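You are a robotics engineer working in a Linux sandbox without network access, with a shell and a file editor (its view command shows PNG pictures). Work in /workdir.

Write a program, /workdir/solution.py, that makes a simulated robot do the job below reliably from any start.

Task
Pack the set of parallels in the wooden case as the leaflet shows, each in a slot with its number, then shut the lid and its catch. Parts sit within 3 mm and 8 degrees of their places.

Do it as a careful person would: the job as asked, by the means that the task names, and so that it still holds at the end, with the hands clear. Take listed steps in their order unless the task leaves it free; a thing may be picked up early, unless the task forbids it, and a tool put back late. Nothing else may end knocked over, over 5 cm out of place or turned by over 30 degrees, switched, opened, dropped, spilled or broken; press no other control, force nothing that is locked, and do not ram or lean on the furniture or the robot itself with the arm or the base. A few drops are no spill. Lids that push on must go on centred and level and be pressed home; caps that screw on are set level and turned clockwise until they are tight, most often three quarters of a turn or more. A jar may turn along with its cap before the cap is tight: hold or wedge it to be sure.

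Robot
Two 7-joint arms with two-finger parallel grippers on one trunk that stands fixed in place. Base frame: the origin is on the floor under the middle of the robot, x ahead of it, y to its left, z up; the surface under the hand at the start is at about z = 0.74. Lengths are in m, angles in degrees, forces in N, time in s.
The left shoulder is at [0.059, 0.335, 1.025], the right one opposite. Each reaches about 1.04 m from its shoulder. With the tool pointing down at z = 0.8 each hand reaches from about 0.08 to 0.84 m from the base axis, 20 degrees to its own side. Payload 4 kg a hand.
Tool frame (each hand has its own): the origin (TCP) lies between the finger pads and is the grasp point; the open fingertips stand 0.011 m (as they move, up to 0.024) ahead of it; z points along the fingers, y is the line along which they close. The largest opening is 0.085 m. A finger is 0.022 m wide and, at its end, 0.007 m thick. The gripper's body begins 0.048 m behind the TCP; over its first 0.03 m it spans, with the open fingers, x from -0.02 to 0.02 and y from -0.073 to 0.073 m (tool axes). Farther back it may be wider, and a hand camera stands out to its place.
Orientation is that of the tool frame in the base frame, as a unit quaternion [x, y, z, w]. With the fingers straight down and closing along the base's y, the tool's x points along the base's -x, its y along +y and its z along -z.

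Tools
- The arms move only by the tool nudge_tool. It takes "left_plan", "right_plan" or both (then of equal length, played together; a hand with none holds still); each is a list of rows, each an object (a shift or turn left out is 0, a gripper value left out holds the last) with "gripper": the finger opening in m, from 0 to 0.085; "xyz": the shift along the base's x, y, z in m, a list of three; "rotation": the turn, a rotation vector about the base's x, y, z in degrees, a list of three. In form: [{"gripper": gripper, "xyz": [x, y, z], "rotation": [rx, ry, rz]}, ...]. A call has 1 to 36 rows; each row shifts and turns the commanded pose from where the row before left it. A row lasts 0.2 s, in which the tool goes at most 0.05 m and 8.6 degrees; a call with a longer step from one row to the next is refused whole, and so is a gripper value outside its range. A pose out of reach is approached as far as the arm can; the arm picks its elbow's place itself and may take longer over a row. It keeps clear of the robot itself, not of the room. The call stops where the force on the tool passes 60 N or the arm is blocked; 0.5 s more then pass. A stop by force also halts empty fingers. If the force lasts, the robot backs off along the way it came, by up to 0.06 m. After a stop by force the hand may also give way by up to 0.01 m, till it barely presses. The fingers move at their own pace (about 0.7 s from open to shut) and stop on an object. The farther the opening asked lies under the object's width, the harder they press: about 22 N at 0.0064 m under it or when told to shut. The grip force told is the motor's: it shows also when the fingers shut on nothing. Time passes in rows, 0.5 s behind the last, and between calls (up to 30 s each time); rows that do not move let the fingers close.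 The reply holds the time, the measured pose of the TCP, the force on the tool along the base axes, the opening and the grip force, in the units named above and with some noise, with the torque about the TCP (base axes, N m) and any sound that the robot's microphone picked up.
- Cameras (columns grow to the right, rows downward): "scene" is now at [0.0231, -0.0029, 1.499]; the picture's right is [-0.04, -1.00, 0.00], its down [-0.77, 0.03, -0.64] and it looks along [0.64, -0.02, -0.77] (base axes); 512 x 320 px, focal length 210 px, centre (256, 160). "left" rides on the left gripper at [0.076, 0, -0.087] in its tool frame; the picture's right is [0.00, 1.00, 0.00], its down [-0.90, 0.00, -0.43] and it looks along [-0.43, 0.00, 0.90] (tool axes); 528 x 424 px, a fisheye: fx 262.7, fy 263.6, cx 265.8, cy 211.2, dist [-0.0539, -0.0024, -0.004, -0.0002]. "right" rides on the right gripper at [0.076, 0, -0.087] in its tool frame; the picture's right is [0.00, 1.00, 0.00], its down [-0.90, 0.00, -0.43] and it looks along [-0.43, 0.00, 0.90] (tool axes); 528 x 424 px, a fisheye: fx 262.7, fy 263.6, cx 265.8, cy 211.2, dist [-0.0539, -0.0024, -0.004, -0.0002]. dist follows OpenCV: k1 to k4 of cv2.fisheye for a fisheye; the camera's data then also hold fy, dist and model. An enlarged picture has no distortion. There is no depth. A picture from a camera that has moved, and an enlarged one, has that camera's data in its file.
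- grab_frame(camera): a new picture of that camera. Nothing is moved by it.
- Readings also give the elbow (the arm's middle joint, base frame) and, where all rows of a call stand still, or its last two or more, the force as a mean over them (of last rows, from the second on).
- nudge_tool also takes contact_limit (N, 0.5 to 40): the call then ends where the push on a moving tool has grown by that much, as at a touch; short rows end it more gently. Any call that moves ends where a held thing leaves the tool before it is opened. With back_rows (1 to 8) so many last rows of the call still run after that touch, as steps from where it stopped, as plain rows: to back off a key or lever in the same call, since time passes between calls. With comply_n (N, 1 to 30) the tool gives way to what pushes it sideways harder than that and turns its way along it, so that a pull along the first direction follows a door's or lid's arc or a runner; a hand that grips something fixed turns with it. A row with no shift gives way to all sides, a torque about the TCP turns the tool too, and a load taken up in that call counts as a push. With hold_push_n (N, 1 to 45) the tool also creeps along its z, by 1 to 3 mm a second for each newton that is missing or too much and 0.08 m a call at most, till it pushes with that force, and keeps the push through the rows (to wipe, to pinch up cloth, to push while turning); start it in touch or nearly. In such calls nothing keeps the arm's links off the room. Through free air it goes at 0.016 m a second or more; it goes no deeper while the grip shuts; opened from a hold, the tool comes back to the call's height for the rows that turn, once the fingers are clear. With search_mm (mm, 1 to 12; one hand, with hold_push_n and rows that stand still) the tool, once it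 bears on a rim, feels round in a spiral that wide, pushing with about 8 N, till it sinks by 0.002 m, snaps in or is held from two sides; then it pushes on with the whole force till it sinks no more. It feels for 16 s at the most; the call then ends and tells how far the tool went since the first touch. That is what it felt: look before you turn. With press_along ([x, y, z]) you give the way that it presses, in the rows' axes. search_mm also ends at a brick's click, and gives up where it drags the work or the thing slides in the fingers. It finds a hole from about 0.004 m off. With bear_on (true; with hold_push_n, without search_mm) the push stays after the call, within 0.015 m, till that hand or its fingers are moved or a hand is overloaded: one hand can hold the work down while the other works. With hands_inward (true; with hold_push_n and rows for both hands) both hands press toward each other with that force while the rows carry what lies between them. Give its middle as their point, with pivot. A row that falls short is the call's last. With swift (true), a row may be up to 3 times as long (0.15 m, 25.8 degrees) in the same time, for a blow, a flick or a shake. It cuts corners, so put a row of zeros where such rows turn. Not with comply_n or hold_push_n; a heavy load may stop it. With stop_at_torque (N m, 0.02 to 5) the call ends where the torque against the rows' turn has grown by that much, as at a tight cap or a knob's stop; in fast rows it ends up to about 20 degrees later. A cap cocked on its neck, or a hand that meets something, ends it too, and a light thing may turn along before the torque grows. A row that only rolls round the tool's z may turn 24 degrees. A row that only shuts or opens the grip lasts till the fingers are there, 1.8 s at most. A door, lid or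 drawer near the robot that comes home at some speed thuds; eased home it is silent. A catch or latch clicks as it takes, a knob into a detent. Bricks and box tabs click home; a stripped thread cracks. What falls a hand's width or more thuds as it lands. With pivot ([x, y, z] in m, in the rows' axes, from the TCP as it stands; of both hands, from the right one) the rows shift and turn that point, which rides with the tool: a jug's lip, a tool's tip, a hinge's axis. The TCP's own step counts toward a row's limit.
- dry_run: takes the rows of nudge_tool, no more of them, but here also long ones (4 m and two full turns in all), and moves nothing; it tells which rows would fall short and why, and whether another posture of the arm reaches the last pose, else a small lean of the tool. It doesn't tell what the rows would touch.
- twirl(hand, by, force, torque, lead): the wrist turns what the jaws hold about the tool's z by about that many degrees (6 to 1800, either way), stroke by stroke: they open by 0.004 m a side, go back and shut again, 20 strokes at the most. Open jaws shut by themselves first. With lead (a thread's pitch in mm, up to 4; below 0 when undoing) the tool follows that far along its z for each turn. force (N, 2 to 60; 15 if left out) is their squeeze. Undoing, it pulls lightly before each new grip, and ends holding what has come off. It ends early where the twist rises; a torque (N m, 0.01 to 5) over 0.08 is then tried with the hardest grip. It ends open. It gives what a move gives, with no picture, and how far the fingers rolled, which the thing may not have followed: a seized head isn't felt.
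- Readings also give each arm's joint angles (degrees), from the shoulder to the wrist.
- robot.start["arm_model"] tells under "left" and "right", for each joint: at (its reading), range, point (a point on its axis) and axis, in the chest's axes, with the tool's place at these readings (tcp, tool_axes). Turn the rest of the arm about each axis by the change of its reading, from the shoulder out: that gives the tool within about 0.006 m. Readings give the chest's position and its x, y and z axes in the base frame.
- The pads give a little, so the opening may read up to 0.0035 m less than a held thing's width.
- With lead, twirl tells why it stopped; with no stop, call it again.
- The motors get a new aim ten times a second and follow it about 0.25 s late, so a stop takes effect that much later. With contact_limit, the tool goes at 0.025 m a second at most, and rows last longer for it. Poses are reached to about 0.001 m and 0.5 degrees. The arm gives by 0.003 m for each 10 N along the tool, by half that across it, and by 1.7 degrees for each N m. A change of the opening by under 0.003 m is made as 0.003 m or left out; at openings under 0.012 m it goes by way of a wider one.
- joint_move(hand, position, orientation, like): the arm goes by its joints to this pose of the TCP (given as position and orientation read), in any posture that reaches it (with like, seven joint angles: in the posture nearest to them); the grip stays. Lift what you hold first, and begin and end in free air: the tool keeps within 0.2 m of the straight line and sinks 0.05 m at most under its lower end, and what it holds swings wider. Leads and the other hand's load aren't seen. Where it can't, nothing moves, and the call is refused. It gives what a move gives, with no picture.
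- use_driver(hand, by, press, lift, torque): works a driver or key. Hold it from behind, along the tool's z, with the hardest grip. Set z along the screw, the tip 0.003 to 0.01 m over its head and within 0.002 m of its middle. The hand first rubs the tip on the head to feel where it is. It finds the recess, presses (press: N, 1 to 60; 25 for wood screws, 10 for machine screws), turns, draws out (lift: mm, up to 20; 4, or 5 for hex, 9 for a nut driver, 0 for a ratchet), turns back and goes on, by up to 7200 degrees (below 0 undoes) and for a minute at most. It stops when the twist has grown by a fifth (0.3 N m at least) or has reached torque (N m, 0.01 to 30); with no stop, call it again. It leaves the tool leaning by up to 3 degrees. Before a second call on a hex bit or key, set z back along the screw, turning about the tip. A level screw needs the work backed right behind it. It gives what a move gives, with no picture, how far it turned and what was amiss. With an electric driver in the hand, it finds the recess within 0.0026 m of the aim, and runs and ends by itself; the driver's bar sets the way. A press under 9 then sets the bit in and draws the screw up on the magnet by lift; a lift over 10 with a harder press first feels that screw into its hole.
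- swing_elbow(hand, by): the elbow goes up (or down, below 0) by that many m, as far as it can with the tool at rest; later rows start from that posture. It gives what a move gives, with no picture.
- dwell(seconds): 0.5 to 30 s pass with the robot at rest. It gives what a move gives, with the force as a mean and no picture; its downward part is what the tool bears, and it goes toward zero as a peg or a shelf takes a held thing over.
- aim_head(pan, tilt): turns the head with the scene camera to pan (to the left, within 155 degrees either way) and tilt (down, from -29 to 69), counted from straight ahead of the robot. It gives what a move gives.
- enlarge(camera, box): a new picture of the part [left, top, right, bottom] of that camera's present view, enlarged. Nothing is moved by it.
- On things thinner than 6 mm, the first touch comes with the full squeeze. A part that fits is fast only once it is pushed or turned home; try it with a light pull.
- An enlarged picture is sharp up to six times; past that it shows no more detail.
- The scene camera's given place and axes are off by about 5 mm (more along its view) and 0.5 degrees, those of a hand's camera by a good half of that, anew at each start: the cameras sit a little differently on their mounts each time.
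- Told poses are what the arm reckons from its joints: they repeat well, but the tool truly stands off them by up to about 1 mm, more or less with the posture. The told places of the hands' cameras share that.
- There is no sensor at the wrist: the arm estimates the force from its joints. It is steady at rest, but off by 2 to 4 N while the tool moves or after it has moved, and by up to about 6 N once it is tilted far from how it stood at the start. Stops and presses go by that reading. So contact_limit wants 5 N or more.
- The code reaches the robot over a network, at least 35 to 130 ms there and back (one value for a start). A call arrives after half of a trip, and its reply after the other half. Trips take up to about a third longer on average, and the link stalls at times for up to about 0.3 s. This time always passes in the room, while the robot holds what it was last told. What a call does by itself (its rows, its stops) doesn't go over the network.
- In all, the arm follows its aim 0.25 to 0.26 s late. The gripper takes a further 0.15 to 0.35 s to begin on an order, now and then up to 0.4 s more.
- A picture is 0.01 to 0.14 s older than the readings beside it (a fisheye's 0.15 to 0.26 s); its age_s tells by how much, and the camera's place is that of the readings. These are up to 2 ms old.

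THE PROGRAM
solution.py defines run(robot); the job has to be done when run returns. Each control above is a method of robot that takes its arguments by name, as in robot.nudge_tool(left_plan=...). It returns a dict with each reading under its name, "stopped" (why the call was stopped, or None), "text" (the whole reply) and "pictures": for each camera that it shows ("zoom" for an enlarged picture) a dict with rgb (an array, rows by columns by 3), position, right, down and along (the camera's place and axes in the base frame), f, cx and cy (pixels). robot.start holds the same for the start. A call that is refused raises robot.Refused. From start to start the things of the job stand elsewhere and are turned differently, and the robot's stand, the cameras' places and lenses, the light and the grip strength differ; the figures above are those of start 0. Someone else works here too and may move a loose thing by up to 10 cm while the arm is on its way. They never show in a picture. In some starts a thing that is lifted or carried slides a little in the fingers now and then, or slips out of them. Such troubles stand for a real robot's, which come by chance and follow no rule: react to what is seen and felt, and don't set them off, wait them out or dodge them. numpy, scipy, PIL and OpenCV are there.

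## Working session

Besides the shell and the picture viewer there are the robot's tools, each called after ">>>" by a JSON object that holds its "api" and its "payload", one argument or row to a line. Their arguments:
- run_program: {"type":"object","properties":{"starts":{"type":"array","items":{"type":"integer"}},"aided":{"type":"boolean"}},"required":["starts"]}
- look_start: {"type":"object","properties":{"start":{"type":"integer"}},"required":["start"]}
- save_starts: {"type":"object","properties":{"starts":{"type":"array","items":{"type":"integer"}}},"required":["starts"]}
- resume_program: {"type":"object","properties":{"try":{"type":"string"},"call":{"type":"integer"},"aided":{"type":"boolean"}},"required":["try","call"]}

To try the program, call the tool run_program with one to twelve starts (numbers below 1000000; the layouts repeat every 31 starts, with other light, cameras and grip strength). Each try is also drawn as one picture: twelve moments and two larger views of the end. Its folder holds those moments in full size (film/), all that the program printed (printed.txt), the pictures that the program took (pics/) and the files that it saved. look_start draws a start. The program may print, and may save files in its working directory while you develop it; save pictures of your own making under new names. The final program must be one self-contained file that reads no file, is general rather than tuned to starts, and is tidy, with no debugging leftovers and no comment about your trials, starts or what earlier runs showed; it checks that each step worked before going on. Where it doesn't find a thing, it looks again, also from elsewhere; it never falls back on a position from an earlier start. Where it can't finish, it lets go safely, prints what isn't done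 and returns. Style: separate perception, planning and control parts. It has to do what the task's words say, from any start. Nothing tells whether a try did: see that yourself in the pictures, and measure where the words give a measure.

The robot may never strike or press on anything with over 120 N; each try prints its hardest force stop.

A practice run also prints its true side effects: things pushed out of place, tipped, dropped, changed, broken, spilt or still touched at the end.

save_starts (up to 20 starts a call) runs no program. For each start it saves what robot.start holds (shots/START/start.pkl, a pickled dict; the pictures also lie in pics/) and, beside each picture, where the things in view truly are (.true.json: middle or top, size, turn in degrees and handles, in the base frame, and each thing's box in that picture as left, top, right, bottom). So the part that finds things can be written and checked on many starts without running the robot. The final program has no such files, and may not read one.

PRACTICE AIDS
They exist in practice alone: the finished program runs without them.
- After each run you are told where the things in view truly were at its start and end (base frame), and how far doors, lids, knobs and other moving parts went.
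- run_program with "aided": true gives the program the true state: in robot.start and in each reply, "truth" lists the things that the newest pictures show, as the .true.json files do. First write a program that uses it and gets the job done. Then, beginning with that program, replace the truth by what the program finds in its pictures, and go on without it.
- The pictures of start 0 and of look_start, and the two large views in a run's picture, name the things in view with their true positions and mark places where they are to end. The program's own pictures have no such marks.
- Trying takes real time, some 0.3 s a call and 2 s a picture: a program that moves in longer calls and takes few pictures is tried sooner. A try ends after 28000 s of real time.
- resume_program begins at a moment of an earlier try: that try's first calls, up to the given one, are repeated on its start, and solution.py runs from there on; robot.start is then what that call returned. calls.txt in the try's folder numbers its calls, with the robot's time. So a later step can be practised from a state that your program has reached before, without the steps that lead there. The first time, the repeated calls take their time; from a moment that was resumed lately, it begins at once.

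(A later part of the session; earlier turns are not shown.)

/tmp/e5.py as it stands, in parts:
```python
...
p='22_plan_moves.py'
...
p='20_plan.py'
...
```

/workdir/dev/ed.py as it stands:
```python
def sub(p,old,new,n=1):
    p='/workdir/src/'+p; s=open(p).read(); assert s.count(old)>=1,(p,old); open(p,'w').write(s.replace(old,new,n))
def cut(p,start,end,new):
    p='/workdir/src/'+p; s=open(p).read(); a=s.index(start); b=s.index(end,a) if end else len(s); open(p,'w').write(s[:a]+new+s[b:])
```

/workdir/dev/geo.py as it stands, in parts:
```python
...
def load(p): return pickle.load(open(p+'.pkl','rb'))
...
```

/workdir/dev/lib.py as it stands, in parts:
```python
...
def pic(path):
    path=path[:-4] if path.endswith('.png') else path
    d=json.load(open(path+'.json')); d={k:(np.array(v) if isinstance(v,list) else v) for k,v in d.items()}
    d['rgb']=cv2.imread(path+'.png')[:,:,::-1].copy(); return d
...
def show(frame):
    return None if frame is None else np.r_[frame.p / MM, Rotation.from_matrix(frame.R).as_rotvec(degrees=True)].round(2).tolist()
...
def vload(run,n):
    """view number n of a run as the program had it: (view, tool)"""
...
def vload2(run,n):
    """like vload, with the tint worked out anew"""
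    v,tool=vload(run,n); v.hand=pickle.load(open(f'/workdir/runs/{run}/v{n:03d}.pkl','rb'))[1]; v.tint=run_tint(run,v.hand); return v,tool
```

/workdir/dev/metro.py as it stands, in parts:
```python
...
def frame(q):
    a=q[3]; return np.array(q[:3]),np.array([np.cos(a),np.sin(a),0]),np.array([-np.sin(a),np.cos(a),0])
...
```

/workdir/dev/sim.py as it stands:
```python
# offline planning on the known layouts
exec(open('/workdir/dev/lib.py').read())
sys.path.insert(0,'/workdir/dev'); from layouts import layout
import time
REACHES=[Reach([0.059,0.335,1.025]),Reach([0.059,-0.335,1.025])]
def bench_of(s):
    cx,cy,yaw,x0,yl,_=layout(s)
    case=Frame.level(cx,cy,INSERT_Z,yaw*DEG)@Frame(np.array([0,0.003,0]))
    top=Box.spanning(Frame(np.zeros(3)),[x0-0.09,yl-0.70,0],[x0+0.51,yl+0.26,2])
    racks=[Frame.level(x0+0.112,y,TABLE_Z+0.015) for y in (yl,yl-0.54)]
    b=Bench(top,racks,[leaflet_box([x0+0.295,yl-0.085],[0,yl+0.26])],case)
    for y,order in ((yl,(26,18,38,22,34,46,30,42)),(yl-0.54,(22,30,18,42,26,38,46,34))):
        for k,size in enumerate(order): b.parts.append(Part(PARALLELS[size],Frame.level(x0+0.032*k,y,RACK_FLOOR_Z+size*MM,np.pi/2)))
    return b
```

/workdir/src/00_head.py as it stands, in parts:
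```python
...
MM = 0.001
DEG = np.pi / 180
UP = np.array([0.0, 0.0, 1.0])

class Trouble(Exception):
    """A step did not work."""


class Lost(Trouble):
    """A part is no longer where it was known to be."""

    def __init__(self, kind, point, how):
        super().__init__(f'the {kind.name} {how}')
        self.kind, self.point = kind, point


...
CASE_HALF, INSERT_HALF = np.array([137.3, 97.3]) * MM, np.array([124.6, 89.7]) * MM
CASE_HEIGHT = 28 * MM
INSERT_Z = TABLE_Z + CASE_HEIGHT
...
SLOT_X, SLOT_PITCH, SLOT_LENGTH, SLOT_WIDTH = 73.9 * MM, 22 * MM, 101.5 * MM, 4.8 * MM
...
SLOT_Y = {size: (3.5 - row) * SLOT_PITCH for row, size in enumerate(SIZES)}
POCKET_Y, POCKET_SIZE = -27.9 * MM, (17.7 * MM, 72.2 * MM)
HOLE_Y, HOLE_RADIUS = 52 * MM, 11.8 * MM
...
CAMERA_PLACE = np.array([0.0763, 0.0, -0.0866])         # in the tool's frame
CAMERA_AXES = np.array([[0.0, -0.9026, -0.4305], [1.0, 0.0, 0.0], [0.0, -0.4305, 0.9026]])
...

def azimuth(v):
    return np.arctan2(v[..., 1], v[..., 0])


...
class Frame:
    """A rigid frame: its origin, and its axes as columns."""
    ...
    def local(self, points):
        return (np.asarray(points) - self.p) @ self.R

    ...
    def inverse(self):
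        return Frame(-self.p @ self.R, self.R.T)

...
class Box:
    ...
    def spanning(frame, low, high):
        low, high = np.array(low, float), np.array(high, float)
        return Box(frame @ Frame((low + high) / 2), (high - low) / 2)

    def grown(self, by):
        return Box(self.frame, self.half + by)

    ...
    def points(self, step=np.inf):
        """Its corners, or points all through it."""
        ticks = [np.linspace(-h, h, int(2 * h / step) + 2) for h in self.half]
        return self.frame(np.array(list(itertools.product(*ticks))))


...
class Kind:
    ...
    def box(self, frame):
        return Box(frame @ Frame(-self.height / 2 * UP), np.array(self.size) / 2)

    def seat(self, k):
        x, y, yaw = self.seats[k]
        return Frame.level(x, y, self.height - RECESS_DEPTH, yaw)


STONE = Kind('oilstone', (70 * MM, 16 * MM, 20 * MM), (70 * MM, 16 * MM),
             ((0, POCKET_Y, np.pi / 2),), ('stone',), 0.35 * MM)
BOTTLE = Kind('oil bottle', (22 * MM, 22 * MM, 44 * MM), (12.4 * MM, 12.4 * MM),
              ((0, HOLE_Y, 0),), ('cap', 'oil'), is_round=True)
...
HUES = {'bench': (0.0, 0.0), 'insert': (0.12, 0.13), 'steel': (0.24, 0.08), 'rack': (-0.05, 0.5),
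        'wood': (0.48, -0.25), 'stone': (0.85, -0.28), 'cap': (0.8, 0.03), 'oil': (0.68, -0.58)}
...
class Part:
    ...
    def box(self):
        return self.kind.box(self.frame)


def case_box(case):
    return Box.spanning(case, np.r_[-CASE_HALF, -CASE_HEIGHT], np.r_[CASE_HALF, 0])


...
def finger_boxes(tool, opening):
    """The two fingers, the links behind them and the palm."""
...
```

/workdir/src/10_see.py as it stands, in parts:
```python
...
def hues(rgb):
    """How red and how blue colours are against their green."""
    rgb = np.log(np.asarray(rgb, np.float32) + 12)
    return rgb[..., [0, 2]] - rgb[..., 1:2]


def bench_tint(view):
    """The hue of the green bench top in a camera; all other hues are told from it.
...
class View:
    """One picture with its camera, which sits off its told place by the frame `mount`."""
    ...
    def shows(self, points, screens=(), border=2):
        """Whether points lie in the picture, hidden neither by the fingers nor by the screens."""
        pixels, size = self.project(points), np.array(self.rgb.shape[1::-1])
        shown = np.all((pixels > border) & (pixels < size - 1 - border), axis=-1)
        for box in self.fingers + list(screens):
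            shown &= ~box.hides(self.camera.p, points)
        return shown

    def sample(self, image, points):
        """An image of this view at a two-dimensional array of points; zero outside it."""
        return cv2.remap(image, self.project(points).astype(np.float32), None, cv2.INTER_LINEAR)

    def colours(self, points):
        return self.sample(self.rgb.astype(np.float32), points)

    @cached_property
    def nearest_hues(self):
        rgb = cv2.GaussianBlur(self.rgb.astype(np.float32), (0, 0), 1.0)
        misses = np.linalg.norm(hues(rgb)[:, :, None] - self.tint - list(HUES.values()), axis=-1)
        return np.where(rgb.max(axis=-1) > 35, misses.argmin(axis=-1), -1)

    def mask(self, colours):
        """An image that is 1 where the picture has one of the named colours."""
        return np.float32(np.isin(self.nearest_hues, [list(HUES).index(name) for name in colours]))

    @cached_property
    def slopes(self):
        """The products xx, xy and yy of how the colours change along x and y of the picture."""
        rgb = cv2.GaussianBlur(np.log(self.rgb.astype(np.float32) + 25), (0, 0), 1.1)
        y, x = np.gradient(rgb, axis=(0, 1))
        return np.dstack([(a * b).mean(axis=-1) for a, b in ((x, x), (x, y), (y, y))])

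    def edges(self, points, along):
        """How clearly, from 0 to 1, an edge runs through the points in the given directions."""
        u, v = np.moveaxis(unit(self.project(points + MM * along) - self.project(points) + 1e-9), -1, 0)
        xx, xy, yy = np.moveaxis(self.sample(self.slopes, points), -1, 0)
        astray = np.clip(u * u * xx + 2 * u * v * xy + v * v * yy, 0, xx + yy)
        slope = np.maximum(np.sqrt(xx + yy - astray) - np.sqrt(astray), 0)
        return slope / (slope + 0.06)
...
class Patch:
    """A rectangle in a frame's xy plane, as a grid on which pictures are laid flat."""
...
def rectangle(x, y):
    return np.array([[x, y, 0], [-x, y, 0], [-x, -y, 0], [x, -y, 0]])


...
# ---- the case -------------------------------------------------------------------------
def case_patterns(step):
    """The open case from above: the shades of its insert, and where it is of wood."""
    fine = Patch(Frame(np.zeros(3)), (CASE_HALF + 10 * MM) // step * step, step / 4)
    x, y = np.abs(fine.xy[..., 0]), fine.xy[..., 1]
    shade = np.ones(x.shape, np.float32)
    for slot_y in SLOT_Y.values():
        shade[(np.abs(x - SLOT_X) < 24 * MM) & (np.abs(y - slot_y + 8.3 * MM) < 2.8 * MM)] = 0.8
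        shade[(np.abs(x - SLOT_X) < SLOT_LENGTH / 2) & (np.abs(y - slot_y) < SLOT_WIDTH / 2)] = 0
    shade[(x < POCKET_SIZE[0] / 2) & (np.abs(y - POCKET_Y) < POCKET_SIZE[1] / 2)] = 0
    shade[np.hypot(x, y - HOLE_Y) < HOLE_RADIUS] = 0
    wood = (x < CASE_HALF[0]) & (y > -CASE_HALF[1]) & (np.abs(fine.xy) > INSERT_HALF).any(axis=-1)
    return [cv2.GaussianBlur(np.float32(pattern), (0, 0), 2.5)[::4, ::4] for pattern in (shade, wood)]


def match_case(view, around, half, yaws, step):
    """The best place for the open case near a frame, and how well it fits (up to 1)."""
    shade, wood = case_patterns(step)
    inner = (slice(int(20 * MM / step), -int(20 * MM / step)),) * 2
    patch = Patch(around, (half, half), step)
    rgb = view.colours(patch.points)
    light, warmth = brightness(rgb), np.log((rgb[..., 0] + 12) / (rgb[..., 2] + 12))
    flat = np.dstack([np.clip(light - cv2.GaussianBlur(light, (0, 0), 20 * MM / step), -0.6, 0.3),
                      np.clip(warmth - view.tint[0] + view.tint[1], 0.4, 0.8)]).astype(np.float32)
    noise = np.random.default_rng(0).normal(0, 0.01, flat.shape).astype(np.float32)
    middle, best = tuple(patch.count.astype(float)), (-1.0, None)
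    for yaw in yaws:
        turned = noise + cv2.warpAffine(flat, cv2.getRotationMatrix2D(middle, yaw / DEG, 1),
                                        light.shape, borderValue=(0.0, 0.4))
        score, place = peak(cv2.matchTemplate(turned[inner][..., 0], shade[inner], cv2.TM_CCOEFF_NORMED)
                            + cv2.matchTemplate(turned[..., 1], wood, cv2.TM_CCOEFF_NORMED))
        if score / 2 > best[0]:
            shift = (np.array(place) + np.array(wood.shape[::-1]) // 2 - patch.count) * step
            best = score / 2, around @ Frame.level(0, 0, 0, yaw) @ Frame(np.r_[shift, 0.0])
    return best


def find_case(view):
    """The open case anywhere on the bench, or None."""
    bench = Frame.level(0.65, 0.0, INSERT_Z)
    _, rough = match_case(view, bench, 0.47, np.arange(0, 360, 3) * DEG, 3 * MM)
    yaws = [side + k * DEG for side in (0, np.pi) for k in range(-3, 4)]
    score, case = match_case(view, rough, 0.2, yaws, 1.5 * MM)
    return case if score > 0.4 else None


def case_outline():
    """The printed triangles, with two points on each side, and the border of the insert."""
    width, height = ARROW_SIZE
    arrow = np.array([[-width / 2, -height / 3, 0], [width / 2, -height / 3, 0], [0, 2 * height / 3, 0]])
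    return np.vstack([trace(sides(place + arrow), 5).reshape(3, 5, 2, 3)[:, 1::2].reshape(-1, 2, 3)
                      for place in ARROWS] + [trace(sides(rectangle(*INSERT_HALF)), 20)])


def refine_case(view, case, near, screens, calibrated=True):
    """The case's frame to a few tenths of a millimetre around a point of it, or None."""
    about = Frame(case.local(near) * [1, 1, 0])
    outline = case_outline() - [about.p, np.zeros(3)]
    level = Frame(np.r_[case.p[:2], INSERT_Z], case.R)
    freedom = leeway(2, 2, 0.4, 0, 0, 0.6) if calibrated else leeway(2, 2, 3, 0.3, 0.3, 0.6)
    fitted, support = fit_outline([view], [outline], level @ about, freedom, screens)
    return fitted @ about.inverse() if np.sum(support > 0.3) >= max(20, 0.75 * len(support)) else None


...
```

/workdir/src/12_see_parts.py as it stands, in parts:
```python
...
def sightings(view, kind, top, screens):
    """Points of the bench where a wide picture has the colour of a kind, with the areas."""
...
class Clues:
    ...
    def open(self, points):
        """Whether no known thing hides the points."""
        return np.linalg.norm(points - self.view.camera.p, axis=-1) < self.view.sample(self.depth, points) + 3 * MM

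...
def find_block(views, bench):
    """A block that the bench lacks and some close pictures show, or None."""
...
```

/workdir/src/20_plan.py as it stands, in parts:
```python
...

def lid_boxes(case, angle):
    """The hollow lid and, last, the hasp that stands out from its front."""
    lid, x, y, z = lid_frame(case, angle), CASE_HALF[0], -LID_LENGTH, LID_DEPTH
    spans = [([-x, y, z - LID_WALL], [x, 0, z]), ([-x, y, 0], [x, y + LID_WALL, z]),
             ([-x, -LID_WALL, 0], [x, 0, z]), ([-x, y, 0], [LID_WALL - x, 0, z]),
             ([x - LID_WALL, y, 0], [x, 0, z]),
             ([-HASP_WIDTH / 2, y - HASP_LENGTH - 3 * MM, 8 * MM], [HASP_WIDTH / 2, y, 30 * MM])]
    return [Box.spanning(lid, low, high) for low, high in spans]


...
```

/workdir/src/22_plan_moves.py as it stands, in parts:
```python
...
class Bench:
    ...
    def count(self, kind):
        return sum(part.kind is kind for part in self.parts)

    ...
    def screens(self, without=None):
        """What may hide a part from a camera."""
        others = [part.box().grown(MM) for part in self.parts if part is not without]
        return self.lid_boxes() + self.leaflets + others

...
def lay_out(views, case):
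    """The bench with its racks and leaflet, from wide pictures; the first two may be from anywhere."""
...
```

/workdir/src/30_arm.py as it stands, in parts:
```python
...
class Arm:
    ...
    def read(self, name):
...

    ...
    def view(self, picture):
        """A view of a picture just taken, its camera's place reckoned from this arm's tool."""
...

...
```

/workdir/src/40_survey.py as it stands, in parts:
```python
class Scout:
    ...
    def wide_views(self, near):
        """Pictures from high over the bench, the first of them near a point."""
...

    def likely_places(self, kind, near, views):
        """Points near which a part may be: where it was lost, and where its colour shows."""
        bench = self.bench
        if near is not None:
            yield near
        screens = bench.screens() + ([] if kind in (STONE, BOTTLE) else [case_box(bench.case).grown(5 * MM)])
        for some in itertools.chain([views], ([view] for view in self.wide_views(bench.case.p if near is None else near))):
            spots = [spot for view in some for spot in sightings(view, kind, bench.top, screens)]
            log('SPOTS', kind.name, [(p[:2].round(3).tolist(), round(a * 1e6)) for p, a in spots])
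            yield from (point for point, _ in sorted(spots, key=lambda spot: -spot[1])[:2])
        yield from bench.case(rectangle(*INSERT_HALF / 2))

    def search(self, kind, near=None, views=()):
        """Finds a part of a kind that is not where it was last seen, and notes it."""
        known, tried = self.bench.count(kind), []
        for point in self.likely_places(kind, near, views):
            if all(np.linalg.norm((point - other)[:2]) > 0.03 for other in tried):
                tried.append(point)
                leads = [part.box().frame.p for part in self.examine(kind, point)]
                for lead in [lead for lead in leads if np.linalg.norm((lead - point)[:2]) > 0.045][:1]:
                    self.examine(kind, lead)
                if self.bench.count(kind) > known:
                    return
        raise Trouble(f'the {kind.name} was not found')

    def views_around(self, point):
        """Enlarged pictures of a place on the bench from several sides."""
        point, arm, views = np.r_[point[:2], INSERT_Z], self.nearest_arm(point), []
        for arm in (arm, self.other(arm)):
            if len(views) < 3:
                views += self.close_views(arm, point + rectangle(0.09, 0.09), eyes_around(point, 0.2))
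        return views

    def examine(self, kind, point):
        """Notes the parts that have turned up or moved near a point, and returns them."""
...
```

```bash
cd /workdir; export OMP_NUM_THREADS=1; grep -H "is not where it was" runs/0{1[3-8],22,26,27}_*/log.txt | grep -v "027_start62\|027_start82" | head -20; ls runs/026_start87; cat > /tmp/t.py <<'E'
exec(open('/workdir/dev/sim.py').read())
v,tool=vload2('027_start89',73); b=v.bench
part=b.parts[-1]
c=refine_case(v,b.case,part.box().frame.p,b.screens()); print([np.mean(DEBUG[2]>t) for t in (0.3,0.2,0.15,0.1)])
E
python3 /tmp/t.py; grep -B6 -A3 "CASE AGAIN" runs/026_start87/log.txt; grep -i "someone\|moved" runs/0{22,26,27}*/printed.txt | head
```

```text
runs/013_start12/log.txt: 105.9 v014 TROUBLE the oilstone is not where it was [ 0.6302 -0.336   0.7995] 0.0288
runs/013_start12/log.txt: 579.6 v075 TROUBLE the case is not where it was [ 0.5114 -0.0772  0.8129] 0.004
runs/013_start12/log.txt: 579.6 v076 TROUBLE the case is not where it was
runs/013_start37/log.txt: 497.4 v065 TROUBLE the case is not where it was [ 0.591  -0.1069  0.8094] 0.01
runs/013_start37/log.txt: 497.4 v066 TROUBLE the case is not where it was
runs/013_start43/log.txt: 607.7 v076 TROUBLE the case is not where it was [ 0.51   -0.0785  0.8128] 0.004
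runs/013_start43/log.txt: 607.7 v077 TROUBLE the case is not where it was
runs/013_start49/log.txt: 189.1 v026 TROUBLE the 42 mm parallel is not where it was [0.712  0.2478 0.8273] 0.0167
runs/016_start12/log.txt: 715.4 v087 TROUBLE the 18 mm parallel is not where it was
runs/022_start63/log.txt: 162.2 v023 TROUBLE the oil bottle is not where it was
runs/022_start65/log.txt: 163.7 v022 TROUBLE the oilstone is not where it was
runs/022_start65/log.txt: 233.7 v035 TROUBLE the oilstone is not where it was
runs/022_start66/log.txt: 176.2 v026 TROUBLE the oilstone is not where it was
runs/026_start73/log.txt: 149.1 v022 TROUBLE the oilstone is not where it was
runs/026_start87/log.txt: 467.3 v058 TROUBLE the 34 mm parallel is not where it was
calls.txt
film
film.png
log.txt
pics
printed.txt
solution.py
v001.pkl
v002.pkl
v003.pkl
v004.pkl
v005.pkl
v006.pkl
v007.pkl
v008.pkl
v009.pkl
v010.pkl
v011.pkl
v012.pkl
v013.pkl
v014.pkl
v015.pkl
v016.pkl
v017.pkl
v018.pkl
v019.pkl
v020.pkl
v021.pkl
v022.pkl
v023.pkl
v024.pkl
v025.pkl
v026.pkl
v027.pkl
v028.pkl
v029.pkl
v030.pkl
v031.pkl
v032.pkl
v033.pkl
v034.pkl
v035.pkl
v036.pkl
v037.pkl
v038.pkl
v039.pkl
v040.pkl
v041.pkl
v042.pkl
v043.pkl
v044.pkl
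v045.pkl
v046.pkl
v047.pkl
v048.pkl
v049.pkl
v050.pkl
v051.pkl
v052.pkl
v053.pkl
v054.pkl
v055.pkl
v056.pkl
v057.pkl
v058.pkl
v059.pkl
v060.pkl
v061.pkl
v062.pkl
v063.pkl
v064.pkl
v065.pkl
v066.pkl
v067.pkl
v068.pkl
v069.pkl
v070.pkl
v071.pkl
v072.pkl
v073.pkl
v074.pkl
v075.pkl
v076.pkl
v077.pkl
v078.pkl
v079.pkl
v080.pkl
v081.pkl
v082.pkl
v083.pkl
v084.pkl
v085.pkl
v086.pkl
v087.pkl
v088.pkl
v089.pkl
v090.pkl
v091.pkl
v092.pkl
v093.pkl
v094.pkl
v095.pkl
v096.pkl
v097.pkl
v098.pkl
v099.pkl
v100.pkl
[np.float64(0.7066666666666667), np.float64(0.92), np.float64(0.9466666666666667), np.float64(0.96)]
 186.2 v025 DRAG [array([-0.12,  0.05,  0.  ]), array([-0.08,  0.  ,  0.  ])] 1.5844823003137982
 199.6 v026 TAKE oilstone right [1.1, 0.2, 0.2, 0.0, 0.0, 0.2] 0.63 cost 1.58 grip [-8.2, 0.0, 15.7]
 203.4 v026   pinch 0.016 [0.7 0.6 1.5]
 209.7 v026   leg [10.  -4.8  1.1] 0.0168
 213.9 v026   leg [10.3 -2.2  0.5] 0.0168
 219.9 v027   case None
 222.9 v028 CASE AGAIN [-2.5, -3.8, -0.0, 0.0, 0.0, 4.4]
 226.2 v029   case [0.1, 0.0, 0.0, 0.0, 0.0, 0.2]
 226.2 v029   seated [0.55 0.16 0.39 0.47] [1.1, 0.5, 0.0, 0.0, 0.0, 0.0]
 232.1 v030 TAKE 46 mm parallel right [0.9, 0.3, -0.1, 0.0, -0.0, -0.2] 0.68 cost 0.76 grip [-4.2, 0.0, 3.6]
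```

```bash
cd /workdir; export OMP_NUM_THREADS=1; cp -r src old_src_027b; cat dev/ed.py; cat > /tmp/e.py <<'E'
exec(open('/workdir/dev/ed.py').read())
cut('10_see.py','def case_patterns(step):','def match_case(', '''def case_patterns(step, packed, eye):
    """The open case as an eye over it sees it: the shades of its insert, and where it is warm."""
    fine = Patch(Frame(np.zeros(3)), (CASE_HALF + 10 * MM) // step * step, step / 4)
    x, y = np.abs(fine.xy[..., 0]), fine.xy[..., 1]
    shade = np.ones(x.shape, np.float32)
    for slot_y in SLOT_Y.values():
        shade[(np.abs(x - SLOT_X) < 24 * MM) & (np.abs(y - slot_y + 8.3 * MM) < 2.8 * MM)] = 0.8
        shade[(np.abs(x - SLOT_X) < SLOT_LENGTH / 2) & (np.abs(y - slot_y) < SLOT_WIDTH / 2)] = 0
    shade[(x < POCKET_SIZE[0] / 2) & (np.abs(y - POCKET_Y) < POCKET_SIZE[1] / 2)] = 0
    shade[np.hypot(x, y - HOLE_Y) < HOLE_RADIUS] = 0
    warm = np.float32((x < CASE_HALF[0]) & (y > -CASE_HALF[1]) & (np.abs(fine.xy) > INSERT_HALF).any(axis=-1))
    for part in packed:
        sights = part.kind.box(part.kind.seat(part.seat)).points() - eye
        cells = ((eye - sights * eye[2] / sights[:, 2:])[:, :2] / fine.step + fine.count).astype(np.int32)
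        whole, top, is_steel = cv2.convexHull(cells), cv2.convexHull(cells[1::2]), 'steel' in part.kind.colours
        cv2.fillConvexPoly(shade, whole, 1.0)
        cv2.fillConvexPoly(shade if is_steel else warm, top, 1.8 if is_steel else 1.0)
    return [cv2.GaussianBlur(pattern, (0, 0), 2.5)[::4, ::4] for pattern in (shade, warm)]


''')
sub('10_see.py','def match_case(view, around, half, yaws, step):','def match_case(view, around, half, yaws, step, packed=()):')
sub('10_see.py','    shade, wood = case_patterns(step)\n','    shade, wood = case_patterns(step, packed, around.local(view.camera.p))\n')
cut('10_see.py','def find_case(view):','def case_outline(','''def find_case(view, packed=()):
    """The open case, with some parts packed in it, anywhere under the camera; or None."""
    below = Frame(np.r_[view.camera.p[:2], INSERT_Z])
    _, rough = match_case(view, below, 0.47, np.arange(0, 360, 3) * DEG, 3 * MM, packed)
    yaws = [side + k * DEG for side in (0, np.pi) for k in range(-3, 4)]
    score, case = match_case(view, rough, 0.2, yaws, 1.5 * MM, packed)
    log(score=score)
    return case if score > 0.4 else None


''')
sub('10_see.py','np.sum(support > 0.3) >= max(20, 0.75 * len(support))','np.sum(support > 0.2) >= max(20, 0.85 * len(support))')
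E
python3 /tmp/e.py; cat > /tmp/t47.py <<'E'
exec(open('/workdir/dev/sim.py').read())
import os
def log(*a,**k):
    if 'score' in k: globals()['SC']=k['score']
runs=[r.split('/')[-1] for p in sys.argv[1:] for r in sorted(glob.glob('/workdir/runs/'+p))]
for run in runs:
    fs=sorted(glob.glob(f'/workdir/runs/{run}/v[0-9][0-9][0-9].pkl')); done=set()
    for f in fs:
        meta,hand,tool,*more=pickle.load(open(f,'rb'))
        if meta.get('model')!='fisheye' or tool[0][2]<1.0 or len(more)<4 or not more[3]: continue
        n=int(f[-7:-4])
        try: v,tool=vload2(run,n)
        except Exception as e: continue
        b=v.bench; packed=[p for p in b.parts if p.seat is not None]
        off=np.linalg.norm((v.camera.p-b.case.p)[:2])
        if off>0.2 or len(packed) in done: continue
        done.add(len(packed))
        c0=find_case(v); s0=SC; c=find_case(v,packed)
        print(run,n,len(packed),'off %.2f'%off,'old %.2f'%s0,'new %.2f'%SC,show(c and b.case.inverse()@c),flush=True)
E
(python3 /tmp/t47.py '021_*' '027_start89' > /tmp/o1 2>&1 & python3 /tmp/t47.py '019_*' '022_*' '026_*' > /tmp/o2 2>&1; wait); cat /tmp/o1 /tmp/o2
```

```text
def sub(p,old,new,n=1):
    p='/workdir/src/'+p; s=open(p).read(); assert s.count(old)>=1,(p,old); open(p,'w').write(s.replace(old,new,n))
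def cut(p,start,end,new):
    p='/workdir/src/'+p; s=open(p).read(); a=s.index(start); b=s.index(end,a) if end else len(s); open(p,'w').write(s[:a]+new+s[b:])
Traceback (most recent call last):
  File "/tmp/t47.py", line 18, in <module>
    c0=find_case(v); s0=SC; c=find_case(v,packed)
                              ~~~~~~~~~^^^^^^^^^^
  File "/workdir/src/10_see.py", line 245, in find_case
    _, rough = match_case(view, below, 0.47, np.arange(0, 360, 3) * DEG, 3 * MM, packed)
               ~~~~~~~~~~^^^^^^^^^^^^^^^^^^^^^^^^^^^^^^^^^^^^^^^^^^^^^^^^^^^^^^^^^^^^^^^
  File "/workdir/src/10_see.py", line 222, in match_case
    shade, wood = case_patterns(step, packed, around.local(view.camera.p))
                  ~~~~~~~~~~~~~^^^^^^^^^^^^^^^^^^^^^^^^^^^^^^^^^^^^^^^^^^^
  File "/workdir/src/10_see.py", line 214, in case_patterns
    whole, top, is_steel = cv2.convexHull(cells), cv2.convexHull(cells[1::2]), 'steel' in part.kind.colours
                                                  ~~~~~~~~~~~~~~^^^^^^^^^^^^^
cv2.error: OpenCV(4.12.0) /io/opencv/modules/imgproc/src/convhull.cpp:143: error: (-215:Assertion failed) total >= 0 && (depth == CV_32F || depth == CV_32S) in function 'convexHull'

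Traceback (most recent call last):
  File "/tmp/t47.py", line 18, in <module>
    c0=find_case(v); s0=SC; c=find_case(v,packed)
                              ~~~~~~~~~^^^^^^^^^^
  File "/workdir/src/10_see.py", line 245, in find_case
    _, rough = match_case(view, below, 0.47, np.arange(0, 360, 3) * DEG, 3 * MM, packed)
               ~~~~~~~~~~^^^^^^^^^^^^^^^^^^^^^^^^^^^^^^^^^^^^^^^^^^^^^^^^^^^^^^^^^^^^^^^
  File "/workdir/src/10_see.py", line 222, in match_case
    shade, wood = case_patterns(step, packed, around.local(view.camera.p))
                  ~~~~~~~~~~~~~^^^^^^^^^^^^^^^^^^^^^^^^^^^^^^^^^^^^^^^^^^^
  File "/workdir/src/10_see.py", line 214, in case_patterns
    whole, top, is_steel = cv2.convexHull(cells), cv2.convexHull(cells[1::2]), 'steel' in part.kind.colours
                                                  ~~~~~~~~~~~~~~^^^^^^^^^^^^^
cv2.error: OpenCV(4.12.0) /io/opencv/modules/imgproc/src/convhull.cpp:143: error: (-215:Assertion failed) total >= 0 && (depth == CV_32F || depth == CV_32S) in function 'convexHull'
```

```bash
cd /workdir; export OMP_NUM_THREADS=1; cat > /tmp/e.py <<'E'
exec(open('/workdir/dev/ed.py').read())
cut('10_see.py',"        whole, top, is_steel =","    return [cv2.GaussianBlur(pattern","""        image, value = (shade, 1.8) if 'steel' in part.kind.colours else (warm, 1.0)
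        cv2.fillConvexPoly(shade, cv2.convexHull(cells), 1.0)
        cv2.fillConvexPoly(image, cv2.convexHull(cells[1::2].copy()), value)
""")
E
python3 /tmp/e.py; (python3 /tmp/t47.py '021_*' '027_start89' > /tmp/o1 2>&1 & python3 /tmp/t47.py '019_*' '022_*' '026_*' > /tmp/o2 2>&1; wait); cat /tmp/o1 /tmp/o2
```

```text
021_start0 35 1 off 0.17 old 0.69 new 0.70 [-0.45, 1.41, -0.02, 0.0, 0.0, 0.32]
021_start16 58 3 off 0.14 old 0.76 new 0.87 [-0.12, 1.01, -0.09, 0.0, 0.0, -0.03]
021_start7 83 7 off 0.01 old 0.55 new 0.69 [-0.04, 1.61, -0.09, 0.0, 0.0, -0.36]
021_start7 130 9 off 0.00 old 0.44 new 0.62 [0.14, 1.48, 0.08, 0.0, 0.0, -0.34]
027_start89 74 14 off 0.00 old 0.36 new 0.75 [-0.78, -0.43, 0.06, 0.0, 0.0, -0.06]
019_start0 92 4 off 0.00 old 0.73 new 0.76 [-0.92, 0.6, 0.09, 0.0, 0.0, 0.26]
019_start0 99 3 off 0.12 old 0.79 new 0.77 [-0.18, -0.15, 0.0, 0.0, 0.0, 0.0]
019_start5 54 3 off 0.06 old 0.54 new 0.64 [-2.11, -0.49, -0.05, 0.0, 0.0, -0.23]
019_start5 97 7 off 0.06 old 0.58 new 0.69 [-0.87, 0.93, -0.06, 0.0, 0.0, 0.39]
022_start65 36 1 off 0.11 old 0.63 new 0.64 [1.59, 2.31, 0.06, 0.0, 0.0, -0.29]
022_start68 4 0 off 0.09 old 0.92 new 0.92 [0.75, -2.26, 0.0, 0.0, 0.0, 0.0]
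026_start73 57 5 off 0.09 old 0.73 new 0.81 [-1.21, -1.08, -0.02, 0.0, 0.0, -0.03]
026_start87 28 2 off 0.00 old 0.77 new 0.89 [-2.52, -3.9, -0.03, 0.0, 0.0, 4.35]
026_start90 14 0 off 0.06 old 0.94 new 0.94 [0.12, 0.34, 0.0, 0.0, 0.0, -0.06]
```

```bash
cd /workdir; export OMP_NUM_THREADS=1; cat > /tmp/e.py <<'E'
exec(open('/workdir/dev/ed.py').read())
cut('10_see.py',"    @cached_property\n    def nearest_hues","    @cached_property\n    def slopes",'''    @cached_property
    def colour_names(self):
        """The name of each pixel's colour; 'glare' is a warm one too bright to tell how red it is."""
        rgb = cv2.GaussianBlur(self.rgb.astype(np.float32), (0, 0), 1.0)
        misses = np.linalg.norm(hues(rgb)[:, :, None] - self.tint - list(HUES.values()), axis=-1)
        names = np.array(list(HUES))[misses.argmin(axis=-1)]
        names[(names == 'wood') & (rgb[..., 0] > 245)] = 'glare'
        names[rgb.min(axis=-1) > 230] = 'steel'
        names[rgb.max(axis=-1) < 35] = 'black'
        return names

    def mask(self, colours):
        """An image that is 1 where the picture has one of the named colours."""
        return np.float32(np.isin(self.colour_names, colours))

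''')
sub('00_head.py',"('stone',), 0.35 * MM)","('stone', 'glare'), 0.35 * MM)")
E
python3 /tmp/e.py; cat /tmp/t40.py; head -40 runs/027_start62/log.txt | cut -c1-220
```

```text
exec(open('/workdir/dev/lib.py').read())
import re
# sightings on start 90 and the other survey views
for run in sorted(glob.glob('/workdir/runs/02[26]_*')):
    run=run.split('/')[-1]
    b=vload(run,9)[0].bench
    if b is None: continue
    b=vload(run,10)[0].bench
    vs=[1,2,3]+(list(range(14,22)) if run.endswith('90') else [])
    for kind in (STONE,BOTTLE):
        b.parts=[p for p in b.parts if p.kind not in (STONE,BOTTLE)]
        print(run,kind.name,[(n,p[:2].round(3).tolist(),round(a*1e6)) for n in vs for p,a in sightings(vload(run,n)[0],kind,b.top,b.screens())])
  18.0 v003 LAY [ 0.4555 -0.396 ] [1.0405 0.537 ] [array([0.6483, 0.2988, 0.755 ])] [(array([0.799 , 0.1515, 0.74  ]), array([0.8275, 0.5355, 0.74  ]))] [0.636  0.0254 0.768 ] -177.00000000000003
  24.2 v004 LAY [ 0.454  -0.3945] [1.0405 0.5355] [array([0.6483, 0.2988, 0.755 ])] [(array([0.799 , 0.1515, 0.74  ]), array([0.8275, 0.534 , 0.74  ]))] [0.636  0.0254 0.768 ] -177.00000000000003
  28.0 v005 LAY [ 0.4555 -0.396 ] [1.0405 0.5355] [array([0.6483, 0.2988, 0.755 ])] [(array([0.799 , 0.1515, 0.74  ]), array([0.8275, 0.534 , 0.74  ]))] [0.636  0.0254 0.768 ] -177.00000000000003
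  36.6 v006 LAY [ 0.4555 -0.396 ] [1.0405 0.5355] [array([0.6483, 0.2988, 0.755 ])] [(array([0.799 , 0.1515, 0.74  ]), array([0.8275, 0.534 , 0.74  ]))] [0.636  0.0254 0.768 ] -177.00000000000003
  40.7 v007 LAY [ 0.4555 -0.396 ] [1.0405 0.5355] [array([0.6483, 0.2988, 0.755 ])] [(array([0.799 , 0.1515, 0.74  ]), array([0.8275, 0.534 , 0.74  ]))] [0.636  0.0254 0.768 ] -177.00000000000003
  48.3 v008 LAY [ 0.4555 -0.396 ] [1.0405 0.537 ] [array([0.6483, 0.2988, 0.755 ])] [(array([0.799 , 0.1515, 0.74  ]), array([0.8275, 0.5355, 0.74  ]))] [0.636  0.0254 0.768 ] -177.00000000000003
  52.8 v009 LAY [ 0.4555 -0.396 ] [1.0405 0.537 ] [array([0.6483, 0.2988, 0.755 ])] [(array([0.799 , 0.1515, 0.74  ]), array([0.8275, 0.5355, 0.74  ]))] [0.636  0.0254 0.768 ] -177.00000000000003
  60.2 v010 LAY [ 0.4555 -0.396 ] [1.0405 0.537 ] [array([0.6483, 0.2988, 0.755 ])] [(array([0.799 , 0.1515, 0.74  ]), array([0.8275, 0.5355, 0.74  ]))] [0.636  0.0254 0.768 ] -177.00000000000003
  65.1 v011 LAY [ 0.4555 -0.396 ] [1.0405 0.537 ] [array([0.6483, 0.2988, 0.755 ])] [(array([0.799 , 0.1515, 0.74  ]), array([0.8275, 0.5355, 0.74  ]))] [0.636  0.0254 0.768 ] -177.00000000000003
  80.1 v013 CAL left [ 2.2042 -0.6951 -1.7895] [-0.0241  0.1326  0.0516] [0.6363 0.0238 0.768 ] -177.06957221823995
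  97.4 v015 CAL right [ 2.1472  2.0083 -6.505 ] [0.0821 0.2621 0.1969] [0.6367 0.0234 0.768 ] -177.21443145853974
 106.8 v016 RACK [('30', [728.0, 296.0]), ('34', [664.0, 295.0]), ('38', [600.0, 295.0]), ('42', [760.0, 296.0]), ('46', [696.0, 296.0]), ('26', [536.0, 295.0]), ('22', [632.0, 295.0]), ('18', [568.0, 295.0])]
 106.8 v016 SPOTS oilstone [([0.864, -0.169], 972), ([0.874, -0.17], 812), ([0.56, 0.392], 128), ([0.891, -0.167], 112), ([0.566, 0.39], 106), ([0.864, -0.17], 1096), ([0.567, 0.394], 54), ([0.868, -0.167], 821), ([0.865
 129.0 v020   guess oilstone 0.26 0.41 [ 0.864 -0.175  0.75 ] [-0. -0.  1.] 0.0 True
 129.0 v020   guess oilstone 0.24 0.43 [ 0.864 -0.175  0.75 ] [-0. -0.  1.] 0.0 True
 129.0 v020   guess oilstone 0.22 0.42 [ 0.864 -0.174  0.75 ] [0. 0. 1.] 0.0 True
 129.0 v020   guess oilstone 0.15 0.38 [ 0.864 -0.175  0.752] [-0. -0.  1.] 0.0 True
 129.0 v020   guess oilstone 0.13 0.33 [ 0.864 -0.175  0.751] [0.09 0.   1.  ] 0.0 True
 129.0 v020   guess oilstone 0.11 0.34 [ 0.864 -0.175  0.752] [-0.  0.  1.] 0.0 True
 129.0 v020 FOUND oilstone near [ 0.8644 -0.1702] 4 moved []
 147.2 v021 SPOTS oilstone [([0.566, 0.388], 106)]
 160.4 v025   guess 38 mm parallel 0.09 0.09 [0.674 0.563 0.809] [0.   0.5  0.87] 0.16 True
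 160.4 v025   guess 42 mm parallel 0.08 0.08 [0.674 0.565 0.808] [0.   0.54 0.84] 0.16 True
 160.4 v025   guess 46 mm parallel 0.07 0.07 [0.65  0.547 0.87 ] [-0.59 -0.17 -0.79] 0.0 True
 160.4 v025   guess 42 mm parallel 0.07 0.07 [0.65  0.546 0.868] [-0.59 -0.17 -0.79] 0.0 True
 160.4 v025   guess 38 mm parallel 0.07 0.07 [0.654 0.545 0.865] [-0.59 -0.21 -0.78] 0.0 True
 160.4 v025   guess 38 mm parallel 0.05 0.05 [0.437 0.265 0.752] [-0.27  0.88 -0.39] 0.08 True
 160.4 v025 FOUND oilstone near [0.5662 0.3881] 4 moved []
 173.7 v026 SPOTS oilstone [([0.866, -0.175], 1125)]
 180.7 v027 SPOTS oilstone [([0.567, 0.394], 86)]
 184.1 v028 SPOTS oilstone []
 190.0 v029 SPOTS oilstone [([0.87, -0.174], 832)]
 192.6 v030 SPOTS oilstone [([0.867, -0.176], 1107)]
 197.9 v031 SPOTS oilstone []
 200.5 v032 SPOTS oilstone []
 209.3 v033   elbow right 0.0391159138872641
 222.7 v036   guess 46 mm parallel 0.29 0.3 [0.562 0.006 0.791] [ 0.01 -0.1  -0.99] 0.12 True
 222.7 v036   guess 42 mm parallel 0.22 0.18 [0.561 0.006 0.789] [ 0.01 -0.12 -0.99] 0.12 False
 222.7 v036   guess 38 mm parallel 0.16 0.16 [0.563 0.024 0.783] [ 0.01  0.6  -0.8 ] 0.23 True
 222.7 v036   guess 38 mm parallel 0.14 0.25 [ 0.657 -0.075  0.759] [ 0.01  0.13 -0.99] 0.04 True
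```

```bash
cd /workdir; export OMP_NUM_THREADS=1; cat > /tmp/e.py <<'E'
exec(open('/workdir/dev/ed.py').read())
sub('00_head.py',"Frame((low + high) / 2), (high - low) / 2)","Frame((low + high) / 2), np.abs(high - low) / 2)")
sub('20_plan.py',"def lid_boxes(case, angle):",'''def wall_boxes(case):
    inner = np.roll(rectangle(*INSERT_HALF), 1, axis=0)
    return [Box.spanning(case, a - CASE_HEIGHT * UP, b) for a, b in zip(rectangle(*CASE_HALF), inner)]


def lid_boxes(case, angle):''')
cut('40_survey.py',"    def likely_places(","    def views_around(",'''    def likely_places(self, kind, near, views):
        """Lists of points near which a part may be: where it was lost, and where its colour shows."""
        bench = self.bench
        if near is not None:
            yield [near]
        alike = [case_box(bench.case)] if 'steel' in kind.colours else wall_boxes(bench.case)
        screens = bench.screens() + [box.grown(4 * MM) for box in alike]
        more = ([view] for view in self.wide_views(bench.case.p if near is None else near))
        for some in itertools.chain([views], more):
            spots = [spot for view in some for spot in sightings(view, kind, bench.top, screens)]
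            log('SPOTS', kind.name, [(p[:2].round(3).tolist(), round(a * 1e6)) for p, a in spots])
            yield [point for point, _ in sorted(spots, key=lambda spot: -spot[1])]
        yield from bench.case(rectangle(*INSERT_HALF / 2))[:, None]

    def search(self, kind, near=None, views=()):
        """Finds a part of a kind that is not where it was last seen, and notes it."""
        known, tried = self.bench.count(kind), []
        for points in self.likely_places(kind, near, views):
            new = (point for point in points if all(level_distance(point, old) > 0.03 for old in tried))
            for point in itertools.islice(new, 2):
                self.check_time()
                tried.append(point)
                leads = [part.box().frame.p for part in self.examine(kind, point)]
                for lead in [lead for lead in leads if level_distance(lead, point) > 0.045][:1]:
                    self.examine(kind, lead)
                if self.bench.count(kind) > known:
                    return
        raise Missing(f'the {kind.name} was not found')

''')
sub('00_head.py',"def azimuth(v):",'''def level_distance(a, b):
    return np.linalg.norm(a[:2] - b[:2])


def azimuth(v):''')
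sub('00_head.py','''class Lost(Trouble):''','''class Missing(Trouble):
    """A search of the whole bench was in vain."""


class Lost(Trouble):''')
sub('00_head.py','''class Trouble(Exception):
    """A step did not work."""
''','''class Hopeless(Exception):
    """It is of no use, or not safe, to go on with the job."""


class Trouble(Exception):
    """A step did not work."""
''')
E
python3 /tmp/e.py; grep -n "\[:2\])" src/*.py | cut -c1-170; cat > /tmp/t48.py <<'E'
exec(open('/workdir/dev/lib.py').read())
def expose(v,g):
    v.rgb=np.clip(v.rgb*np.float32(g),0,255).astype(np.uint8); return v
for run in sorted(glob.glob('/workdir/runs/'+sys.argv[1])):
    run=run.split('/')[-1]
    vs=[vload2(run,n)[0] for n in (1,2,3)]
    # true places from the first state that knows them
    known={}
    for n in range(10,40):
        try: b=vload(run,n)[0].bench
        except Exception: break
        for p in b.parts:
            if p.kind in (STONE,BOTTLE) and p.seat is None: known.setdefault(p.kind,p.frame.p)
    b=vload(run,12)[0].bench; b.parts=[p for p in b.parts if p.kind not in (STONE,BOTTLE)]
    screens=b.screens()+[x.grown(4*MM) for x in wall_boxes(b.case)]
    row=[]
    for g in (1,0.7,1.3):
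        for kind in (STONE,BOTTLE):
            vs=[expose(vload2(run,n)[0],g) for n in (1,2,3)]
            spots=sorted([s for v in vs for s in sightings(v,kind,b.top,screens)],key=lambda s:-s[1]); uniq=[]
            for p,a in spots:
                if all(level_distance(p,q)>0.03 for q in uniq): uniq.append(p)
            rank=next((k for k,p in enumerate(uniq) if kind in known and level_distance(p,known[kind])<0.045),'-' if kind in known else '?')
            row.append(f'{rank}/{len(uniq)}')
    print(run,*row,flush=True)
E
(python3 /tmp/t48.py '027_*' > /tmp/o1 2>&1 & python3 /tmp/t48.py '02[26]_*' > /tmp/o2 2>&1; wait); cat /tmp/o1 /tmp/o2
```

```text
src/00_head.py:98:    return np.linalg.norm(a[:2] - b[:2])
src/10_see.py:109:        return np.dstack([(ends - self.centre) / self.focal, np.ones(ends.shape[:2])]) @ self.camera.R.T
src/12_see_parts.py:46:                yield 1 - 10 * miss + 0.3 * np.linalg.norm(sight[:2]) / sight[2], frame
src/12_see_parts.py:92:    if np.linalg.norm(eye[:2]) > 0.3 * np.linalg.norm(eye):
src/12_see_parts.py:212:        rays = unit(np.dstack([(grid - view.centre) / view.focal, np.ones(grid.shape[:2])])) @ view.camera.R.T
src/20_plan.py:152:        out = np.c_[0 * poses[:, :4], unit(poses[:, :2] - self.shoulder[:2])]
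src/20_plan.py:154:        slack = self.slack(tries.reshape(-1, 6)).reshape(tries.shape[:2])
src/40_survey.py:51:            if all(np.linalg.norm((eye - other)[:2]) > 0.055 for other in tried):
src/40_survey.py:127:            self.use(arm).travel(self.overlook(arm, *(last + shift)[:2]), self.bench.boxes(), rest=2)
src/40_survey.py:137:        for place in sorted(places, key=lambda place: np.linalg.norm(place - near[:2])):
src/40_survey.py:186:                  and part.kind is kind and np.linalg.norm((part.box().frame.p - point)[:2]) < 10 * MM]
src/50_pack.py:191:        busy = min(self.arms, key=lambda arm: np.linalg.norm(arm.aim[:2] - bench.case.p[:2]))
src/60_close.py:55:        arm = min(self.arms, key=lambda arm: np.linalg.norm(arm.aim[:2] - top.p[:2]))
027_start59 0/1 -/0 0/1 -/0 0/1 -/0
027_start62 ?/3 ?/1 ?/2 ?/1 ?/3 ?/1
027_start67 0/2 0/1 0/2 0/1 0/2 0/1
027_start69 0/2 0/1 0/2 0/1 0/2 0/1
027_start78 0/2 0/1 0/2 0/1 0/2 0/1
027_start80 0/2 0/1 0/2 0/1 0/2 0/1
027_start82 0/3 1/2 0/3 1/2 0/3 0/2
027_start83 0/2 0/1 0/2 0/1 0/2 0/1
027_start84 0/1 -/0 0/1 -/0 0/1 -/0
027_start85 0/2 0/1 0/2 0/1 0/2 0/1
027_start88 0/3 0/1 0/3 0/1 0/3 0/1
027_start89 0/2 0/1 0/2 0/1 0/2 0/1
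022_start63 0/3 0/1 0/3 0/1 0/3 0/1
022_start64 0/2 0/1 0/2 0/1 0/2 0/1
022_start65 0/1 -/0 0/1 -/0 0/1 -/0
022_start66 -/0 0/1 -/0 0/1 0/2 0/1
022_start68 0/2 0/1 0/2 0/1 0/1 0/1
022_start70 0/2 0/1 0/2 0/1 0/2 0/1
022_start71 0/2 0/1 0/2 0/1 0/2 0/1
022_start72 0/2 0/1 0/2 0/1 0/2 0/1
026_start73 0/2 0/1 0/2 0/1 0/2 0/1
026_start74 0/2 -/0 0/2 0/1 0/2 -/0
026_start75 0/2 0/1 0/2 0/1 0/2 0/1
026_start76 0/2 0/1 0/2 0/1 0/2 0/1
026_start77 0/2 1/2 0/2 1/2 0/2 1/3
026_start79 0/2 0/1 0/2 0/1 0/2 0/1
026_start81 0/2 0/1 0/2 0/1 0/2 0/1
026_start86 0/2 0/1 0/2 0/1 0/2 0/1
026_start87 0/2 0/1 0/2 0/1 0/2 0/1
026_start90 0/1 ?/0 0/1 ?/0 0/1 ?/0
```

```bash
cd /workdir; export OMP_NUM_THREADS=1; cat > /tmp/t.py <<'E'
exec(open('/workdir/dev/lib.py').read())
def log(*a,**k):
    if a: print(*a)
run='027_start62'
firsts=[]
for hand in ('left','right'):
    v=View(pic(f'/workdir/runs/{run}/pics/000_{hand}')); v.fingers=finger_boxes(v.told@Frame(CAMERA_PLACE,CAMERA_AXES).inverse(),0.085); v.tint=bench_tint(v); firsts.append(v); print(v.tint)
vs=[vload2(run,n)[0] for n in (1,2,3)]
case=find_case(vs[-1]); b=lay_out(firsts+vs,case)
vs=[vload2(run,n)[0] for n in (17,18,19,20)]; b=vs[0].bench
p=find_block(vs,b); print(p and (p.kind.name,show(p.frame)))
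for kind in (STONE,BOTTLE):
    print([(p[:2].round(3),round(a*1e6)) for n in (1,2,3) for p,a in sightings(vload2(run,n)[0],kind,b.top,b.screens()+[x.grown(4*MM) for x in wall_boxes(b.case)])])
E
python3 /tmp/t.py
```

```text
[-0.2343 -0.0864]
[-0.1151 -0.1597]
LAY [ 0.4555 -0.4005] [1.039  0.5355] [array([0.6483, 0.2988, 0.755 ]), array([ 0.6491, -0.2422,  0.755 ])] [(array([0.799 , 0.1515, 0.74  ]), array([0.8275, 0.534 , 0.74  ]))] [0.636  0.0254 0.768 ] -177.00000000000003
  guess oilstone 0.4 0.42 [ 0.864 -0.175  0.75 ] [-0.  0.  1.] 0.76 True
  guess oilstone 0.36 0.41 [ 0.864 -0.175  0.75 ] [ 0. -0.  1.] 0.76 True
  guess oilstone 0.34 0.42 [ 0.864 -0.174  0.75 ] [-0.  0.  1.] 0.78 True
  guess oilstone 0.32 0.41 [ 0.864 -0.175  0.75 ] [0. 0. 1.] 0.76 True
  guess oilstone 0.31 0.43 [ 0.864 -0.174  0.75 ] [0. 0. 1.] 0.77 True
  guess oilstone 0.28 0.38 [ 0.864 -0.175  0.75 ] [-0.  0.  1.] 0.76 True
('oilstone', [864.4, -174.44, 760.0, -0.0, -0.0, -179.58])
[(array([ 0.865, -0.169]), 1015), (array([0.565, 0.375]), 101), (array([ 0.863, -0.169]), 673), (array([0.561, 0.405]), 135), (array([ 0.874, -0.17 ]), 819), (array([0.56 , 0.392]), 128)]
[(array([0.564, 0.381]), 112), (array([0.562, 0.389]), 189)]
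```

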